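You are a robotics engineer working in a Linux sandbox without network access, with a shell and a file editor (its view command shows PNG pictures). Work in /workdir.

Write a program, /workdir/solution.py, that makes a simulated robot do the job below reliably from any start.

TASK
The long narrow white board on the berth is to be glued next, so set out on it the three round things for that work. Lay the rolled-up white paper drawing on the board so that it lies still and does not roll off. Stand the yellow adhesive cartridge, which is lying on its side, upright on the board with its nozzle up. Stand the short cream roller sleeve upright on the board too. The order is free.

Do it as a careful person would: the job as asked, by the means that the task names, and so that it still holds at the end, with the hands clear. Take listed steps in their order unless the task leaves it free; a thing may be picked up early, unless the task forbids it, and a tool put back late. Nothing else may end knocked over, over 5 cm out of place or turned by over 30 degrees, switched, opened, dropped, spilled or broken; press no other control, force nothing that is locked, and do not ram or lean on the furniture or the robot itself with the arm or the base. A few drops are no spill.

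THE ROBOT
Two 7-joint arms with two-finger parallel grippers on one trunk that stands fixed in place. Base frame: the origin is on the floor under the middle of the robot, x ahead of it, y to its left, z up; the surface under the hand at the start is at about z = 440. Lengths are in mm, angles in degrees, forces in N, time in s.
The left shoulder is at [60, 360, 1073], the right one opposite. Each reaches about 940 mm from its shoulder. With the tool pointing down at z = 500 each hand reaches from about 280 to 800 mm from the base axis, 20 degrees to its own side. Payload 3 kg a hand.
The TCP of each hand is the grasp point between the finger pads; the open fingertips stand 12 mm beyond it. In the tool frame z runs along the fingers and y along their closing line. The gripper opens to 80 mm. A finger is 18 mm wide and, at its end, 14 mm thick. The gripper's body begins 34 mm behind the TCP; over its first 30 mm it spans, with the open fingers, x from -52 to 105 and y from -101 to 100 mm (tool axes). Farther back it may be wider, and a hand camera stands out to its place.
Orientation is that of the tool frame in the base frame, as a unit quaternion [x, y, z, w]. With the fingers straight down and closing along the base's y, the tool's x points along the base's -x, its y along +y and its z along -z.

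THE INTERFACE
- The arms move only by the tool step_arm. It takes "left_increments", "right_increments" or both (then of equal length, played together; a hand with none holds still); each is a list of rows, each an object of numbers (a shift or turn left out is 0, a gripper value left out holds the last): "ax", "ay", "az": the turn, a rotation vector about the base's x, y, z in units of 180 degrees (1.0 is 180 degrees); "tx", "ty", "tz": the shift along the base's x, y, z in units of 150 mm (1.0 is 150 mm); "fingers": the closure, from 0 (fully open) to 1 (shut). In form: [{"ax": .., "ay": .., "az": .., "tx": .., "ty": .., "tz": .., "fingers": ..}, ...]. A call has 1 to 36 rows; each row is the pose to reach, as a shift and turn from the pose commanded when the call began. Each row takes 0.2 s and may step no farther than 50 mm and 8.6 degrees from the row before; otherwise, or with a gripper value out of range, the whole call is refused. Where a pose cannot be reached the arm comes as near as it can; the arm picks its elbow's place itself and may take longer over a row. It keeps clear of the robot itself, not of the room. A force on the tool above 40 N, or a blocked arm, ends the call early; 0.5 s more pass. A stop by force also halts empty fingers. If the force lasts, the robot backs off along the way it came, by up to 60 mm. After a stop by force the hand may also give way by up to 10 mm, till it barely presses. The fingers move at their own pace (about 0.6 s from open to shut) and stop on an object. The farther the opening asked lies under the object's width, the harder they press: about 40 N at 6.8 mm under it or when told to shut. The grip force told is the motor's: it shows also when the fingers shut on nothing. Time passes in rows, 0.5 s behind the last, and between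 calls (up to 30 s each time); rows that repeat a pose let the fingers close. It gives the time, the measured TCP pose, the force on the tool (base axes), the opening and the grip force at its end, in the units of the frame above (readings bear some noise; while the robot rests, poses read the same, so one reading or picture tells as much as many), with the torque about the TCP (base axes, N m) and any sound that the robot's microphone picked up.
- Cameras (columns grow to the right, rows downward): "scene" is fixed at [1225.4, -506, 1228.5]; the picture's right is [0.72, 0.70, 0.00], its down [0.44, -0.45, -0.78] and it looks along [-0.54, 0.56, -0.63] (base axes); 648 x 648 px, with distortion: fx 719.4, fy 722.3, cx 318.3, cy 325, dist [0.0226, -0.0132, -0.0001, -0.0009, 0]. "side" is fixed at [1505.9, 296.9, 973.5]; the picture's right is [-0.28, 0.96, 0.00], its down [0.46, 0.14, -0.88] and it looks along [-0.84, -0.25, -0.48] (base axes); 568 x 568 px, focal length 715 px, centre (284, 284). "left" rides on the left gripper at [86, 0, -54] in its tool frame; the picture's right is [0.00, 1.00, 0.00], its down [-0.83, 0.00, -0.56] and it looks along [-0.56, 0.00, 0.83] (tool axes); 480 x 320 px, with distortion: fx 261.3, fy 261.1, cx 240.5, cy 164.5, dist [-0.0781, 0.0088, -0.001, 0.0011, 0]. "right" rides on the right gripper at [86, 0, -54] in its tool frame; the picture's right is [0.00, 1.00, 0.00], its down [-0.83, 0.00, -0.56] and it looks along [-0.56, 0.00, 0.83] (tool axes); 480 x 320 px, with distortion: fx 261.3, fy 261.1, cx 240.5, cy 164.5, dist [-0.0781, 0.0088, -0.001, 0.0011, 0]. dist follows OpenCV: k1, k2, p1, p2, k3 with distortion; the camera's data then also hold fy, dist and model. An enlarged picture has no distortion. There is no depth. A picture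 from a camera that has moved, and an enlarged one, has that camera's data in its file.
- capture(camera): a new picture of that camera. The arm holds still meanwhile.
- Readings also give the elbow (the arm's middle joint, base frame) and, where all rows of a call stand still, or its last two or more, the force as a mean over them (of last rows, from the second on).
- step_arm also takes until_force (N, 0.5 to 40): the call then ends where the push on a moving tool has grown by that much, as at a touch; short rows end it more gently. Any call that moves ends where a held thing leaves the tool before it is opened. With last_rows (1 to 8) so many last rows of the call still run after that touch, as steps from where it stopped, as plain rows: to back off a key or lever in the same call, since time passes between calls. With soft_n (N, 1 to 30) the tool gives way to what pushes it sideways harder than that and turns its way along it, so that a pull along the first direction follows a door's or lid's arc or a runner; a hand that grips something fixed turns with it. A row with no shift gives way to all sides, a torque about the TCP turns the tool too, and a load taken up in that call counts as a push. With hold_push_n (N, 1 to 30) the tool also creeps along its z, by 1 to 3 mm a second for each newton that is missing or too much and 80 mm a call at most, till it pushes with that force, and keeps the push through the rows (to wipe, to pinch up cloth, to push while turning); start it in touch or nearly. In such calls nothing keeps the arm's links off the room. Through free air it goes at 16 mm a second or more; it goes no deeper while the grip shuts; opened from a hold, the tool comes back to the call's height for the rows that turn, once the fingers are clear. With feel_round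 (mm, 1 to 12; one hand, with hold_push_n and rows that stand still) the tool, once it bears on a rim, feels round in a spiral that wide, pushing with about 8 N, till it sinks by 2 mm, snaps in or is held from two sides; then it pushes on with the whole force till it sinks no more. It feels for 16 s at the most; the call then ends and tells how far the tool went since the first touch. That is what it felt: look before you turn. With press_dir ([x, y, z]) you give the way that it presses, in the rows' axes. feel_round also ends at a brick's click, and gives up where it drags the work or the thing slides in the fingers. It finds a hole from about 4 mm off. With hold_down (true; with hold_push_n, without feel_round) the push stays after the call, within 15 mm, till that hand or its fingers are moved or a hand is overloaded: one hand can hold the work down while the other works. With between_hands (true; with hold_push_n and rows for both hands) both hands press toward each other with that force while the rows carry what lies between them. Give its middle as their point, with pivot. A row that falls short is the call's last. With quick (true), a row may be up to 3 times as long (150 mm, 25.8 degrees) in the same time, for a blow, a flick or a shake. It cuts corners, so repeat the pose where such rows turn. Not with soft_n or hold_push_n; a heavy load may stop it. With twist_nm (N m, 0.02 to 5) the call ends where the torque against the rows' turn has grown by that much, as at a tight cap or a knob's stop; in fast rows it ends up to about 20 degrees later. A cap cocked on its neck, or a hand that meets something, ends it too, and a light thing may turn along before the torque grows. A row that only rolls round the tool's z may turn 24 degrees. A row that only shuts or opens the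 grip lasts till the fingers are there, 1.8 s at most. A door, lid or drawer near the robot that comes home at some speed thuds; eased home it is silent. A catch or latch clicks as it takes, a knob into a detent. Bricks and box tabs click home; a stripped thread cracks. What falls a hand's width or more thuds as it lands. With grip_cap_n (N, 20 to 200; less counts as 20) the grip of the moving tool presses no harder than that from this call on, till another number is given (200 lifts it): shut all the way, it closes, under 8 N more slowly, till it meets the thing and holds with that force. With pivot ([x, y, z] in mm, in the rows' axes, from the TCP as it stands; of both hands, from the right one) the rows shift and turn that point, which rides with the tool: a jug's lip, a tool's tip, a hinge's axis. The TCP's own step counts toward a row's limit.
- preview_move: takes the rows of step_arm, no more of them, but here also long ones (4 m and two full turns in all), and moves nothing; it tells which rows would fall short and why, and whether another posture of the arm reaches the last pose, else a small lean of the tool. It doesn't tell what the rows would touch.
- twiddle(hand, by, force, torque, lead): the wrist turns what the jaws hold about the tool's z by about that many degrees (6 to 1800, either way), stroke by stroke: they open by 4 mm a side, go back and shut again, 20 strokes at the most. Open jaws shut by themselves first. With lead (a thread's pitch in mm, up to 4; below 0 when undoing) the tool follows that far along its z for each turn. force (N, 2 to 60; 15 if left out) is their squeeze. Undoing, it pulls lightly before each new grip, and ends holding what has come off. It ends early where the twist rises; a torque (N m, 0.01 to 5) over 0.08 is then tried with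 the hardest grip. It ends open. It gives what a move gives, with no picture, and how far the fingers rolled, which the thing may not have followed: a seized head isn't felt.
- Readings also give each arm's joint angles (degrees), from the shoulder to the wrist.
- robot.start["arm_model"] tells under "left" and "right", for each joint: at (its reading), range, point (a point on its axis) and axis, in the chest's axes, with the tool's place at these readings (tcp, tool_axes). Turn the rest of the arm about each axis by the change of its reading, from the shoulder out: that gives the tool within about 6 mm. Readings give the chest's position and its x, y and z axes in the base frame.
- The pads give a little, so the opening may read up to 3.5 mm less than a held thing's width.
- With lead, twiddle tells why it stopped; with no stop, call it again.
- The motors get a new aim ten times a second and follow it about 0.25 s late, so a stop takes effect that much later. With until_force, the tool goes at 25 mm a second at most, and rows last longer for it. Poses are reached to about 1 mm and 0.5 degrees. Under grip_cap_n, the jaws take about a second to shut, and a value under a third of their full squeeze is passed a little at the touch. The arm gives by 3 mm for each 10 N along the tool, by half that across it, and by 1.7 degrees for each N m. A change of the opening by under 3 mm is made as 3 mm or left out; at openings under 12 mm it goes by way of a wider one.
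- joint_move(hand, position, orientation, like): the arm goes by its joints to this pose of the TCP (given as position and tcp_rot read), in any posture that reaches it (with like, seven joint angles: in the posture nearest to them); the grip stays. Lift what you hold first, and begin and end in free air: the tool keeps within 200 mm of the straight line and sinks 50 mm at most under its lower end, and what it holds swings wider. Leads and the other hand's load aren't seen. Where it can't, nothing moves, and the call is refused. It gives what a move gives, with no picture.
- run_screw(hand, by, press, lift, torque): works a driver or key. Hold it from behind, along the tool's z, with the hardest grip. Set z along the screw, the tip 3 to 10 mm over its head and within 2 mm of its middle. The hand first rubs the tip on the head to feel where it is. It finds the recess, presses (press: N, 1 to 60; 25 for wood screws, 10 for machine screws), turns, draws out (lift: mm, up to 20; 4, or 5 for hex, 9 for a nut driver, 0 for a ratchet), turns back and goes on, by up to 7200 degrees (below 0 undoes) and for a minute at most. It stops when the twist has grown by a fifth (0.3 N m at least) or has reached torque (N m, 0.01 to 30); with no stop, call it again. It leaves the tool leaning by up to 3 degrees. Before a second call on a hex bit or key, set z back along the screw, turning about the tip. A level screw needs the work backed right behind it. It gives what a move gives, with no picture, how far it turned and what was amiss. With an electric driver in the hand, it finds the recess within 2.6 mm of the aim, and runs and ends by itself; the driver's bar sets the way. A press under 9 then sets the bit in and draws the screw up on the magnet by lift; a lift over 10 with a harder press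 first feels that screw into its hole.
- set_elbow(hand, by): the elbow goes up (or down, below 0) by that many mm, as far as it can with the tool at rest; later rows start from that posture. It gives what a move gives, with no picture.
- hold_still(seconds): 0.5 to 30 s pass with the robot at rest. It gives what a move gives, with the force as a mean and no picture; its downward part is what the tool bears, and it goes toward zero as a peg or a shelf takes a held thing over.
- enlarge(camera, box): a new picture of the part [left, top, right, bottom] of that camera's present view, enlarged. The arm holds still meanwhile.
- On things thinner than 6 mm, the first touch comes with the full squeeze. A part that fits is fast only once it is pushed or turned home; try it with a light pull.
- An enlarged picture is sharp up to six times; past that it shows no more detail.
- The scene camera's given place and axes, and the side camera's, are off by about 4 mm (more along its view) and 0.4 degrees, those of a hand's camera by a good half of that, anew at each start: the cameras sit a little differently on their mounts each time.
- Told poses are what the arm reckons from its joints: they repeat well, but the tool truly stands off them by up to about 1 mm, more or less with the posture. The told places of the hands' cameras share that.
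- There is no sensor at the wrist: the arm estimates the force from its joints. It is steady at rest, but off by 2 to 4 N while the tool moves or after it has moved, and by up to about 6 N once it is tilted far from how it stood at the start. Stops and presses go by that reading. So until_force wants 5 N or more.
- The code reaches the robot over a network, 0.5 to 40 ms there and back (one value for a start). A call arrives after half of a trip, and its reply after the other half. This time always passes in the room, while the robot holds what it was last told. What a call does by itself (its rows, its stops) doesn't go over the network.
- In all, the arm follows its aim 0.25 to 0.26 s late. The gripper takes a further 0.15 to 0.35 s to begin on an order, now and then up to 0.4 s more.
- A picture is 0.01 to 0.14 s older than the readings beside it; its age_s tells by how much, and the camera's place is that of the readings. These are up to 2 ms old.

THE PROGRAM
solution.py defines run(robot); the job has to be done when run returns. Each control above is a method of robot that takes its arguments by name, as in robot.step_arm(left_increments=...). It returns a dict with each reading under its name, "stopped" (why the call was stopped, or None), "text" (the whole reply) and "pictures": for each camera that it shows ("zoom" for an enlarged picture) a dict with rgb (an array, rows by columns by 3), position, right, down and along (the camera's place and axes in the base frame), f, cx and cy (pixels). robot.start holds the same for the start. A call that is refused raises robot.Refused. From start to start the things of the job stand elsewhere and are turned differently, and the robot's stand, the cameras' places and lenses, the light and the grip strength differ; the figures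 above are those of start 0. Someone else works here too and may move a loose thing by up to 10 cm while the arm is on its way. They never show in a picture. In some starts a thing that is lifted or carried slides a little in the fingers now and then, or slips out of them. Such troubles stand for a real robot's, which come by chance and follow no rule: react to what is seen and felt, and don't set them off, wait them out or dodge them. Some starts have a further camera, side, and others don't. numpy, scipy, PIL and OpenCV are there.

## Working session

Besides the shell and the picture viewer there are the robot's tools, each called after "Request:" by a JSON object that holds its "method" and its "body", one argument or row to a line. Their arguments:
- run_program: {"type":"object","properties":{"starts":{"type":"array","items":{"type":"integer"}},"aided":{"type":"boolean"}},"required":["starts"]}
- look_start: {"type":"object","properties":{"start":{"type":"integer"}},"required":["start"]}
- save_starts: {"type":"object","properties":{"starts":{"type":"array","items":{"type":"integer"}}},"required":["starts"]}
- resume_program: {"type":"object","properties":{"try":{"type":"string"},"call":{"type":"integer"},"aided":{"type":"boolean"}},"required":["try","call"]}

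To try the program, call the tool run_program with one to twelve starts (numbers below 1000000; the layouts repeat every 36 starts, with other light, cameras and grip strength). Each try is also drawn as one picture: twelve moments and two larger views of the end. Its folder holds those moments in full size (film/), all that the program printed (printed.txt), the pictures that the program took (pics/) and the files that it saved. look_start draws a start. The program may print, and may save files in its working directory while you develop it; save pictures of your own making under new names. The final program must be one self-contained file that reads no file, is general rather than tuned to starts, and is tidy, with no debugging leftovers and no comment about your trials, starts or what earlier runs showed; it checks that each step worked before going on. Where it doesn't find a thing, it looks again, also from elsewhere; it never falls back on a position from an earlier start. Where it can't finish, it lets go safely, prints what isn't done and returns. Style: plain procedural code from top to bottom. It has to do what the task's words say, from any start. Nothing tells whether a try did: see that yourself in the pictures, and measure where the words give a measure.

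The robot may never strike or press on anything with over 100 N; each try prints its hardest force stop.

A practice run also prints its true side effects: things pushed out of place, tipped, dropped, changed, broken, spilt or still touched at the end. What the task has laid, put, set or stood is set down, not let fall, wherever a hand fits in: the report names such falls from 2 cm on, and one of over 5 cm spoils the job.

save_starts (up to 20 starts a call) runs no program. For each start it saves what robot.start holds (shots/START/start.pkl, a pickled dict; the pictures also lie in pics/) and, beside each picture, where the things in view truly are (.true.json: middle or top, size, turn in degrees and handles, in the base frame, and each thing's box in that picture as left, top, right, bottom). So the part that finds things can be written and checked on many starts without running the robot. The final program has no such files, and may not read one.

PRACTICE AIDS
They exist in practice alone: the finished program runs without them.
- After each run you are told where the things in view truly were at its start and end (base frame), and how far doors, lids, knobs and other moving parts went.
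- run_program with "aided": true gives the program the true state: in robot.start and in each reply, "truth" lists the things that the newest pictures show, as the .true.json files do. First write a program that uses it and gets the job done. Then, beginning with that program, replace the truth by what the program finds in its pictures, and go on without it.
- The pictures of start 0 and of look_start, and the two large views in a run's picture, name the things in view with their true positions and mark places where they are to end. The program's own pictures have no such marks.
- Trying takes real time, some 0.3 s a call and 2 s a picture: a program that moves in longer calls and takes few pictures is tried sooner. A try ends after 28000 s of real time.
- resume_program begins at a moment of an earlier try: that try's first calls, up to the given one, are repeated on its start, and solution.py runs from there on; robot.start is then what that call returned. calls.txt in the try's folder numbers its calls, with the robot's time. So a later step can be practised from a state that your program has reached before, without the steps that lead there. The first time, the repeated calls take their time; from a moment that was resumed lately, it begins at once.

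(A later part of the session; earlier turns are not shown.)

```bash
cd /workdir && ls -la . src dev runs | head -120 && cat build.sh && wc -l src/*
```

```text
.:
total 116
drwxr-xr-x 10 agent agent  4096 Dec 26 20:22 .
drwxr-xr-x 22 root  root   4096 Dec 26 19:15 ..
drwxr-xr-x  2 agent agent  4096 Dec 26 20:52 __pycache__
-rwxr-xr-x  1 agent agent   272 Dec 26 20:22 build.sh
drwxr-xr-x  2 agent agent  4096 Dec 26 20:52 dev
drwxr-xr-x  2 agent agent  4096 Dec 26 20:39 out
drwxr-xr-x  2 agent agent  4096 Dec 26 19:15 pics
drwxr-xr-x 19 agent agent  4096 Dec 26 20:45 runs
drwxr-xr-x 40 agent agent  4096 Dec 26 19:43 shots
-rw-r--r--  1 agent agent 66418 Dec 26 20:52 solution.py
drwxr-xr-x  2 agent agent  4096 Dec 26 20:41 src
drwxr-xr-x  3 agent agent  4096 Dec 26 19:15 start0

dev:
total 92
drwxr-xr-x  2 agent agent 4096 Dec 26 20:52 .
drwxr-xr-x 10 agent agent 4096 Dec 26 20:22 ..
-rw-r--r--  1 agent agent 1634 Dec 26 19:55 base_exp.py
-rw-r--r--  1 agent agent  409 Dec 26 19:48 cam.py
-rw-r--r--  1 agent agent  680 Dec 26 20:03 data.py
-rw-r--r--  1 agent agent  905 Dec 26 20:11 draw.py
-rw-r--r--  1 agent agent  279 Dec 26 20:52 edit.py
-rw-r--r--  1 agent agent 3494 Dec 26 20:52 hook.py
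-rw-r--r--  1 agent agent 1828 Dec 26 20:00 kin_test.py
-rw-r--r--  1 agent agent 2445 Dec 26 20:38 lg.py
-rw-r--r--  1 agent agent 5162 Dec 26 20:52 mock.py
-rw-r--r--  1 agent agent  467 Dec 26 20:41 mode_survey.py
-rw-r--r--  1 agent agent  851 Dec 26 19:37 summ.py
-rw-r--r--  1 agent agent  441 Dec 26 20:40 t_board.py
-rw-r--r--  1 agent agent 1061 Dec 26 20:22 t_c17.py
-rw-r--r--  1 agent agent  880 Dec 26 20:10 t_caps.py
-rw-r--r--  1 agent agent 1054 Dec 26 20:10 t_caps2.py
-rw-r--r--  1 agent agent  972 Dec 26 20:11 t_caps3.py
-rw-r--r--  1 agent agent  640 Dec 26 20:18 t_line.py
-rw-r--r--  1 agent agent 1775 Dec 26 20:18 t_room.py
-rw-r--r--  1 agent agent  973 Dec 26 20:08 t_see.py
-rw-r--r--  1 agent agent  907 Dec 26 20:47 t_survey.py

runs:
total 76
drwxr-xr-x 19 agent agent 4096 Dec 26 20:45 .
drwxr-xr-x 10 agent agent 4096 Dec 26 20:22 ..
drwxr-xr-x  3 agent agent 4096 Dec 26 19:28 002_start1
drwxr-xr-x  4 agent agent 4096 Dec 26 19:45 005_start0
drwxr-xr-x  4 agent agent 4096 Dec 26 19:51 006_start17
drwxr-xr-x  4 agent agent 4096 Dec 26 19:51 006_start49
drwxr-xr-x  4 agent agent 4096 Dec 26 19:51 006_start9
drwxr-xr-x  4 agent agent 4096 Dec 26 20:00 007_start16
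drwxr-xr-x  4 agent agent 4096 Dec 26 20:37 008_start1
drwxr-xr-x  4 agent agent 4096 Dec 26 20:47 009_start0
drwxr-xr-x  4 agent agent 4096 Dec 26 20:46 009_start11
drwxr-xr-x  4 agent agent 4096 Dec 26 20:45 009_start13
drwxr-xr-x  4 agent agent 4096 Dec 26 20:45 009_start14
drwxr-xr-x  4 agent agent 4096 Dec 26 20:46 009_start17
drwxr-xr-x  4 agent agent 4096 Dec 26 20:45 009_start32
drwxr-xr-x  4 agent agent 4096 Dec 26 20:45 009_start34
drwxr-xr-x  4 agent agent 4096 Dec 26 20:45 009_start43
drwxr-xr-x  4 agent agent 4096 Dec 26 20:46 009_start7
drwxr-xr-x  4 agent agent 4096 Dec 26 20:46 009_start9

src:
total 76
drwxr-xr-x  2 agent agent  4096 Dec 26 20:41 .
drwxr-xr-x 10 agent agent  4096 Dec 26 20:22 ..
-rw-r--r--  1 agent agent  6882 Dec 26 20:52 a_base.py
-rw-r--r--  1 agent agent 18640 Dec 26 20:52 b_see.py
-rw-r--r--  1 agent agent  6696 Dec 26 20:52 c_room.py
-rw-r--r--  1 agent agent 14815 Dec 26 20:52 d_plan.py
-rw-r--r--  1 agent agent 15891 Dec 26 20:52 e_act.py
#!/bin/sh
cd /workdir
cat src/a_base.py src/b_see.py src/c_room.py src/d_plan.py src/e_act.py > out/final.py
if [ "$1" = final ]; then cp out/final.py solution.py; else cat out/final.py dev/hook.py > solution.py; fi
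python3 -m py_compile solution.py && wc -l out/final.py
  159 src/a_base.py
  344 src/b_see.py
  135 src/c_room.py
  264 src/d_plan.py
  348 src/e_act.py
 1250 total
```

```bash
cd /workdir && cat src/a_base.py src/d_plan.py
```

```text
"""Set out the paper roll, the roller sleeve and the adhesive cartridge on the white board.

The board, the things and what is in the way are found by fitting their shapes to the
pictures. Each pick and place is planned with a model of the arms, and each thing is set
down by touch and looked at afterwards. Lengths are in mm, angles in radians unless named.
"""
import cv2
import numpy as np
from scipy import ndimage
from scipy.spatial.transform import Rotation

HANDS = ('right', 'left')
UP = np.array([0.0, 0.0, 1.0])
BERTH_Z = 440.0
BOARD_LENGTH, BOARD_WIDTH, BOARD_THICKNESS = 840.0, 105.0, 22.0
BOARD_Z = BERTH_Z + 2 * BOARD_THICKNESS          # the board lies on a second one

# The things as cylinders, in the order of work: the lowest first, the tallest last.
# The cartridge's axis points to its nozzle, the roll's to the side of its rubber band.
SHAPES = {
    'roll': dict(radius=16.0, half=105.0, barrel=(-105.0, 105.0), band=22.0, stands=False),
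    'sleeve': dict(radius=18.0, half=50.0, barrel=(-50.0, 50.0), stands=True),
    'cartridge': dict(radius=24.0, half=116.0, barrel=(-116.0, 99.0), band=(62.0, 89.0), stands=True),
}
SQUEEZE = dict(roll=20, sleeve=20, cartridge=40)                           # N
HELD_WIDTH = dict(roll=(25, 36), sleeve=(12, 39), cartridge=(41, 52))     # the sleeve is foam and squashes


# ---------------------------------------------------------------- small helpers

def unit(v):
    return v / np.maximum(np.linalg.norm(v, axis=-1, keepdims=True), 1e-9)


def dot(a, b):
    return np.sum(a * b, axis=-1)


def ramp(x, zero, one):
    return np.clip((x - zero) / (one - zero), 0.0, 1.0)


def lack(value, wanted):
    """Squared share by which a value stays under the wanted one."""
    return np.maximum(0.0, 1.0 - value / wanted) ** 2


def direction(yaw, pitch=0.0):
    yaw, pitch = np.broadcast_arrays(yaw, pitch)
    return np.stack([np.cos(yaw) * np.cos(pitch), np.sin(yaw) * np.cos(pitch), np.sin(pitch)], axis=-1)


def turn(vector):
    return Rotation.from_rotvec(vector).as_matrix()


def turn_between(start, end):
    return Rotation.from_matrix(end @ np.swapaxes(start, -1, -2)).as_rotvec()


def tool_frame(yaw_deg, lean_deg):
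    """The tool pointing down, leaned toward its camera's side and then turned about the vertical."""
    return Rotation.from_euler('ZY', [yaw_deg, lean_deg], degrees=True).as_matrix() @ np.diag([-1.0, 1.0, -1.0])


def minimise(cost, guess, spread, rounds=8, count=120):
    """Cross-entropy search; cost takes many parameter rows at once."""
    random = np.random.default_rng(0)
    best = mean = np.array(guess, float)
    spread = np.array(spread, float)
    for _ in range(rounds):
        trials = np.vstack([best, mean, mean + spread * random.standard_normal((count, len(mean)))])
        values = cost(trials)
        elite = trials[np.argsort(values)[:count // 8]]
        best, mean, spread = elite[0], elite.mean(axis=0), 0.3 * spread + 0.8 * elite.std(axis=0)
    return best, values.min()


# ---------------------------------------------------------------- model of the arms

# Balls (x, y, z, radius in the tool frame) that cover the gripper, its camera and the flange.
PALM_BALLS = np.array(
    [(x, y, -46, 12) for x in (-15, 15) for y in (-90, -60, -30, 0, 30, 60, 90)]
    + [(0, y, -75, 32) for y in (-70, -25, 25, 70)]
    + [(-36, 0, -52, 17), (86, 0, -54, 20), (55, 0, -82, 12), (-5, -50, -122, 35), (-5, 50, -122, 35),
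       (0, 0, -128, 48), (0, 0, -170, 48), (0, 0, -215, 52)], float)


def finger_balls(opening):
    return np.array([(x, side * (opening / 2 + y), z, radius) for side in (-1, 1)
                     for x, y, z, radius in ((-3, 7, 5, 7), (3, 7, 5, 7), (0, 10, -11, 10), (0, 13, -26, 13))], float)


def read_arm(start, hand):
    model = start['arm_model'][hand]
    origin, axes = np.array(start['chest position']), np.array(start['chest axes'])
    return dict(hand=hand, at=np.radians(model['at']), range=np.radians(model['range']),
                point=origin + np.array(model['point']) @ axes, axis=unit(np.array(model['axis']) @ axes),
                tcp=origin + np.array(model['tcp']) @ axes,
                tool=Rotation.from_matrix((np.array(model['tool_axes']) @ axes).T).as_matrix())


def forward(arm, joints):
    """Tool places, tool frames, joint points and joint axes for rows of joint angles."""
    frame, shift = np.eye(3)[None], np.zeros((len(joints), 3))
    points, axes = np.empty((2, len(joints), 7, 3))
    for i in range(7):
        points[:, i], axes[:, i] = frame @ arm['point'][i] + shift, frame @ arm['axis'][i]
        cross = np.cross(np.eye(3), arm['axis'][i])
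        angle = (joints[:, i] - arm['at'][i])[:, None, None]
        frame = frame @ (np.eye(3) + np.sin(angle) * cross + (1 - np.cos(angle)) * (cross @ cross))
        shift = points[:, i] - frame @ arm['point'][i]
    return frame @ arm['tcp'] + shift, frame @ arm['tool'], points, axes


def joint_step(arm, joints, place, frame, wish=0.0):
    """The least joint motion toward the poses, as the robot makes it, plus what it can of a wished one."""
    tcp, tool, points, axes = forward(arm, joints)
    slopes = np.concatenate([np.cross(axes, tcp[:, None] - points) / 300, axes], axis=2)
    error = np.concatenate([(place - tcp) / 300, turn_between(tool, frame)], axis=1)
    size = np.linalg.norm(error, axis=1, keepdims=True)
    wish = wish + np.zeros_like(joints)
    rest = error / np.maximum(1.0, size / 0.4) - np.einsum('nji,nj->ni', slopes, wish)
    square = np.swapaxes(slopes, 1, 2) @ slopes + (1e-4 + 0.05 * size[:, :, None] ** 2) * np.eye(6)
    return joints + wish + (slopes @ np.linalg.solve(square, rest[:, :, None]))[:, :, 0], 300 * size[:, 0]


def arm_balls(arm, joints):
    """Balls that cover wrist and forearm, for rows of joint angles."""
    _, _, points, axes = forward(arm, joints)
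    elbow, wrist = points[:, 3], points[:, 5]
    centres = [wrist + 30 * axes[:, 5], wrist - 30 * axes[:, 5]]
    centres += [wrist + share * (elbow - wrist) for share in (0.2, 0.4, 0.6, 0.8, 1.0)]
    return np.stack(centres, axis=1), np.array([58.0, 58.0, 72.0, 66.0, 66.0, 66.0, 75.0])


def place_balls(balls, place, frame):
    return place[..., None, :] + balls[:, :3] @ np.swapaxes(frame, -1, -2)


def pose_of(job, hand):
    reading = job['reading']
    return np.array(reading[hand + '_position']), Rotation.from_quat(reading[hand + '_tcp_rot']).as_matrix()


def joints_of(job, hand):
    return np.radians(job['reading'][hand + '_joint angles'])


def opening_of(job, hand):
    return job['reading'][hand + '_gripper_width']


def whole_arm_balls(job, hand):
    balls = np.vstack([PALM_BALLS, finger_balls(opening_of(job, hand))])
    centres, radii = arm_balls(job['arms'][hand], joints_of(job, hand)[None])
    return np.vstack([place_balls(balls, *pose_of(job, hand)), centres[0]]), np.r_[balls[:, 3], radii]


# ---------------------------------------------------------------- planning
# A hold is where a thing's centre and axis lie in the tool frame.

SPOTS = np.arange(-390.0, 391.0, 10.0)           # places along the board's middle line
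LIFT = 40.0                                      # height at which carrying begins and ends


def strain(arm, joints, error):
    margin = np.minimum(joints - arm['range'][:, 0], arm['range'][:, 1] - joints).min(axis=-1)
    return 1.5 * lack(margin, np.radians(10)) + np.minimum(error / 3, 5) ** 2


def reach(arm, joints, places, frames):
    """Joint angles for poses, found from the given ones, and what they cost in strain."""
    joints = joints + np.zeros((len(places), 7))
    _, tool, _, axes = forward(arm, joints)
    joints[:, 6] += dot(turn_between(tool, frames), axes[:, 6])
    for _ in range(14):
        joints, error = joint_step(arm, joints, places, frames)
        joints[:, :6] = np.clip(joints[:, :6], *arm['range'][:6].T)
    middle = arm['range'][6].mean()
    joints[:, 6] = middle + (joints[:, 6] - middle + np.pi) % (2 * np.pi) - np.pi
    return joints, strain(arm, joints, error)


def arm_cost(job, hand, joints):
    centres, radii = arm_balls(job['arms'][hand], joints)
    return (crowding(job, hand, centres[:, :5], radii[:5])
            + 4 * lack((ground_gap(job['board'], centres) - radii).min(axis=-1), 30))


def pose_cost(job, hand, places, frames, shifts, name=None):
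    """Cost of tool poses at a thing, together with the poses at these shifts from them."""
    balls = np.vstack([PALM_BALLS, finger_balls(open_for(name))])
    leeway = np.where(np.arange(len(balls)) < len(PALM_BALLS), 0.0, 9.0) - balls[:, 3]
    cost, joints = np.zeros(len(places)), np.tile(joints_of(job, hand), (len(places), 1))
    for shift in shifts:
        live = cost < 6
        centres = place_balls(balls, (places + shift)[live], frames[live])
        cost[live] = np.maximum(cost[live], crowding(job, hand, centres, balls[:, 3], name)
                                + 30 * lack((ground_gap(job['board'], centres) + leeway).min(axis=-1), 12))
    cost[cost >= 6] = np.inf
    for shift in shifts[::max(len(shifts) - 1, 1)]:
        live = cost < 8
        if live.any():
            joints[live], strained = reach(job['arms'][hand], joints[live], (places + shift)[live], frames[live])
            cost[live] += 0.7 * (strained + arm_cost(job, hand, joints[live]))
    return cost


def open_for(name):
    return 80.0 if name is None else 2 * SHAPES[name]['radius'] + 22


def thing_balls(name, centres, axes):
    radius, half = SHAPES[name]['radius'], SHAPES[name]['half']
    stations = np.linspace(0.7 * radius - half, half - 0.7 * radius, int(1.6 * half / radius) + 1)
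    return centres[..., None, :] + stations[:, None] * axes[..., None, :], np.full(len(stations), radius + 1)


def possible_holds(name):
    """Centres, axes and costs of the holds that leave the palm clear of the thing."""
    offsets = dict(roll=np.arange(-80, 81, 20), sleeve=[-30, 0, 30], cartridge=[-10, 0, 10])[name]
    angle, offset = (part.ravel() for part in np.meshgrid(np.radians(np.arange(0, 360, 10)), offsets))
    axes = np.stack([np.sin(angle), 0 * angle, np.cos(angle)], axis=1)
    centres = 2 * UP - offset[:, None] * axes
    gaps = thing_gap(dict(name=name, centre=centres[:, None], axis=axes[:, None]), PALM_BALLS[:, :3]) - PALM_BALLS[:, 3]
    cost = dict(roll=0.7 * (offset / 100) ** 2 + 2 * axes[:, 2] ** 2,
                sleeve=0.5 * (1 + np.sign(offset) * axes[:, 2]) + 0.3 * axes[:, 0] ** 2,
                cartridge=((offset - 7) / 25) ** 2 + 4 * axes[:, 2] ** 2 + 0.4 * (axes[:, 0] < 0))[name]
    good = (gaps.min(axis=1) > 7) & (cost < 1.2)
    return centres[good], axes[good], cost[good]


def axis_frames(axes, sideways):
    sideways = unit(sideways - dot(sideways, axes)[..., None] * axes)
    axes = axes + 0 * sideways
    return np.stack([np.cross(sideways, axes), sideways, axes], axis=-1)


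def tool_frames(hold_axes, axis, standing):
    """For each hold, the sensible tool frames all round a thing's axis: hold numbers and frames."""
    first = np.array([1.0, 0.0, 0.0]) if standing else unit(np.cross(UP, axis))
    spins = np.radians(np.arange(0, 360, 10))[:, None]
    around = axis_frames(axis, np.cos(spins) * first + np.sin(spins) * np.cross(axis, first))
    frames = around @ np.swapaxes(axis_frames(hold_axes, np.array([0.0, 1.0, 0.0])), 1, 2)[:, None]
    sensible = (frames[..., 2, 2] < (0.35 if standing else -0.6)) & (np.abs(frames[..., 2, 1]) < 0.4)
    return np.nonzero(sensible)[0], frames[sensible]


def pickings(job, hand, name, holds):
    """The ways to take a thing where it is: hold numbers, places, frames and costs."""
    pose = job['things'][name]
    index, frames = tool_frames(holds[1], pose['axis'], pose['standing'])
    places = pose['centre'] - np.einsum('nij,nj->ni', frames, holds[0][index])
    back = -frames[:, :, 2]
    cost = pose_cost(job, hand, places, frames, [130 * back, LIFT * UP, 60 * back, 0.0], name)
    return index, places, frames, cost + holds[2][index] + 0.4 * (1 - back[:, 2]) + frames[:, 2, 1] ** 2


def goal_centres(job, name, spots):
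    shape = SHAPES[name]
    height = shape['half'] if shape['stands'] else shape['radius']
    return job['board']['centre'] + np.multiply.outer(spots, job['board']['axis']) + height * UP


def placings(job, hand, name, holds):
    """The ways to set a held thing on the board: hold and spot numbers, axes, hovers, places, frames and costs.

    The hover is the shift from which the thing comes down; it lies farther back where the cord hangs low.
    """
    shape, along = SHAPES[name], job['board']['axis']
    goals = goal_centres(job, name, SPOTS)
    hovers = LIFT * UP - np.outer([0, 35, 70], along)
    tight = np.array([crowding(job, hand, *thing_balls(name, goals + hover, UP if shape['stands'] else along), name)
                      for hover in [*hovers, 6 * UP]])
    hover = hovers[np.argmin(tight[:3] + [[0.0], [0.05], [0.1]], axis=0)]
    behind_cord = np.minimum.accumulate(grid_gap(job['cord grid'], goals + 60 * UP)) < 45
    spot_cost = np.maximum(tight[:3].min(axis=0), tight[3]) + 3 * behind_cord
    near = np.nonzero((np.linalg.norm(goals - job['arms'][hand]['point'][1], axis=1) < 1000) & (spot_cost < 6)
                      & (np.abs(SPOTS) + footprint(name) < BOARD_LENGTH / 2 - 8))[0]
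    near = near[spot_cost[near] < spot_cost[near].min(initial=6) + 2.5]
    ways = []
    for axis in dict(roll=[along, -along], sleeve=[UP, -UP], cartridge=[UP])[name]:
        index, frames = tool_frames(holds[1], axis, shape['stands'])
        spot, which = (part.ravel() for part in np.meshgrid(near, np.arange(len(index))))
        ways.append((index[which], spot, np.tile(axis, (len(spot), 1)), frames[which]))
    index, spot, axes, frames = (np.concatenate(part) for part in zip(*ways))
    places = goals[spot] - np.einsum('nij,nj->ni', frames, holds[0][index])
    cost = pose_cost(job, hand, places, frames, [-90 * frames[:, :, 2], hover[spot], 0.0], name)
    return index, spot, axes, hover[spot], places, frames, cost + spot_cost[spot] + 2 * frames[:, 2, 1] ** 2


def footprint(name):
    return SHAPES[name]['radius' if SHAPES[name]['stands'] else 'half']


def spacing_costs(job, name):
    """For each spot of a thing: the least cost of fitting the other two on the board as well."""
    total, grids = 0.0, {}
    for axis, other in enumerate(SHAPES):
        form = [-1 if i == axis else 1 for i in range(3)]
        if other != name and is_set_out(job, other):
            spots, cost = np.array([on_board(job['board'], job['things'][other]['centre'])[0]]), np.zeros(1)
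        else:
            spots, cost = SPOTS, np.minimum(job['prospects'].get(other, 0 * SPOTS), 20) * (other != name)
            cost = cost + 2 * lack(BOARD_LENGTH / 2 - np.abs(SPOTS) - footprint(other), 25)
        total, grids[other] = total + cost.reshape(form), spots.reshape(form)
    for one, other, wanted in (('roll', 'sleeve', 50), ('roll', 'cartridge', 50), ('sleeve', 'cartridge', 65)):
        total = total + 5 * lack(np.abs(grids[one] - grids[other]) - footprint(one) - footprint(other), wanted)
    return total.min(axis=tuple(axis for axis, other in enumerate(SHAPES) if other != name))


def weigh_up(job, name):
    """For each hand: its pickings, and the cost of each hold at each spot. It also notes the thing's prospects."""
    holds, choices, prospect = possible_holds(name), {}, np.full(len(SPOTS), np.inf)
    for hand in HANDS:
        index, places, frames, cost = pickings(job, hand, name, holds)
        for place, frame in job['failed grasps']:
            cost += 2 * ((np.linalg.norm(places - place, axis=1) < 25) & (dot(frames[:, :, 0], frame[:, 0]) > 0.8))
        easiest = np.argsort(cost)
        easiest = easiest[np.sort(np.unique(index[easiest], return_index=True)[1])][:30]
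        easiest = easiest[cost[easiest] < min(cost.min(), prospect.min(), 6) + 2]
        table = np.full((len(holds[0]), len(SPOTS)), np.inf)
        if len(easiest):
            which, spot, *_, turned, effort = placings(job, hand, name, [part[index[easiest]] for part in holds])
            if len(which):
                effort += 0.15 * np.linalg.norm(turn_between(frames[easiest][which], turned), axis=1)
                np.minimum.at(table, (index[easiest][which], spot), effort)
            prospect = np.minimum(prospect, (cost[easiest, None] + table[index[easiest]]).min(axis=0))
        choices[hand] = index, places, frames, cost, table
    job['prospects'][name] = prospect
    return holds, choices


def unlike_best(job, hand, frames, cost):
    """Numbers and costs of up to three good poses that differ in turn; less turning from now is better."""
    chosen = []
    if len(cost):
        cost = cost + 0.08 * np.linalg.norm(turn_between(pose_of(job, hand)[1], frames), axis=1)
    while len(chosen) < 3 and cost.min(initial=np.inf) < 10:
        best = np.argmin(cost)
        chosen.append((best, cost[best]))
        cost[np.linalg.norm(turn_between(frames[best], frames), axis=1) < 0.5] = np.inf
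    return chosen


def choose_grasps(job, name):
    """A few goals, the best first, for taking a thing so that it can also be set out."""
    holds, choices = weigh_up(job, name)
    spacing, goals = spacing_costs(job, name), []
    for hand, (index, places, frames, cost, table) in choices.items():
        later = (table + spacing - spacing.min()).min(axis=1)
        goals += [dict(hand=hand, place=places[i], frame=frames[i], hover=-130 * frames[i, :, 2], cost=total,
                       hold=dict(name=name, centre=holds[0][index[i]], axis=holds[1][index[i]]))
                  for i, total in unlike_best(job, hand, frames, cost + later[index])]
    return sorted(goals, key=lambda goal: goal['cost'])


def choose_placings(job, hand):
    """A few goals, the best first, for setting out what the hand holds."""
    hold, name = job['held'], job['held']['name']
    _, spot, axes, hovers, places, frames, cost = placings(job, hand, name, (hold['centre'][None], hold['axis'][None]))
    spacing = spacing_costs(job, name)
    return [dict(hand=hand, place=places[i], frame=frames[i], hover=hovers[i], cost=total,
                 axis=axes[i], centre=goal_centres(job, name, SPOTS[spot[i]]))
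            for i, total in unlike_best(job, hand, frames, cost + (spacing - spacing.min())[spot])]


def aligned(hold, centre, axis, frame):
    """The tool pose nearest to a frame at which a hold lies at this centre and along this axis."""
    frame = Rotation.align_vectors([axis], [frame @ hold['axis']])[0].as_matrix() @ frame
    return centre - frame @ hold['centre'], frame


def plan_route(job, goal):
    """Places, frames and cost of a way in three legs to a goal's hover, from where the arm can reach the goal."""
    hand, hold, place, frame = goal['hand'], job['held'], goal['place'] + goal['hover'], goal['frame']
    arm, joints, (start_place, start_frame) = job['arms'][hand], joints_of(job, hand), pose_of(job, hand)
    end_joints = reach(arm, joints, place[None], frame[None])[0][0]
    balls = np.vstack([PALM_BALLS, finger_balls(opening_of(job, hand))])
    if hold:
        balls = np.vstack([balls, np.column_stack(thing_balls(hold['name'], hold['centre'], hold['axis']))])
    shares = np.linspace(0, 1, 90)[:, None]
    swing = forward(arm, joints + shares * (end_joints - joints))[1]
    swing = turn(shares * turn_between(swing[-1], frame) + (1 - shares) * turn_between(swing[0], start_frame)) @ swing
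    span = np.linalg.norm(place - start_place) + 100 * np.abs(end_joints - joints).max()
    steps = int(np.clip(span / 80, 3, 8))
    weights = np.array([np.interp(np.arange(4 * steps + 1), [0, steps, 3 * steps, 4 * steps], one) for one in np.eye(4)]).T

    def course(rows):
        """A row holds the two corners, as shifts from the straight line, and the share of the turn made at each."""
        corners = np.tile(np.c_[start_place + np.outer([0, 0.25, 0.75, 1], place - start_place), [0, 0.25, 0.75, 1]],
                          (len(rows), 1, 1))
        corners[:, 1:3] += rows.reshape(-1, 2, 4)
        points = weights @ corners
        return points[..., :3], swing[np.round(np.clip(points[..., 3], 0, 1) * (len(swing) - 1)).astype(int)]

    def cost(rows):
        places, frames = course(rows)
        tracked, strained = [np.tile(joints, (len(rows), 1))], 0.0
        for step_place, step_frame in [*zip(np.swapaxes(places, 0, 1), np.swapaxes(frames, 0, 1)),
                                       (place - goal['hover'] / 2, frame), (goal['place'], frame)][1:]:
            moved = tracked[-1]
            for _ in range(3):
                moved, error = joint_step(arm, moved, step_place, step_frame)
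                moved = np.clip(moved, *arm['range'].T)
            tracked.append(moved)
            strained = np.maximum(strained, 0.4 * strain(arm, moved, error / 3))
        centres = place_balls(balls, places, frames)
        low = (ground_gap(job['board'], centres) - balls[:, 3]).min(axis=-1)
        tight = (crowding(job, hand, centres, balls[:, 3]) + 4 * lack(low, 32)
                 + arm_cost(job, hand, np.stack(tracked[:-2], axis=1).reshape(-1, 7)).reshape(len(rows), -1))
        length = np.linalg.norm(np.diff(places, axis=1), axis=2).sum(axis=1)
        height = low.mean(axis=1) / 400 if hold else 0.1 * lack(low, 150).mean(axis=1)
        return (tight.max(axis=1) + 2 * tight.mean(axis=1) + strained + length / 1500 + height
                + 0.1 * np.abs(rows[:, 3::4]).sum(axis=1))

    size = min(0.3 * span + 15, 130)
    row, value = minimise(cost, [0, 0, 0.3 * size, 0] * 2, [size, size, size, 0.2] * 2, rounds=9, count=112)
    places, frames = course(row[None])
    return places[0], frames[0], value
```

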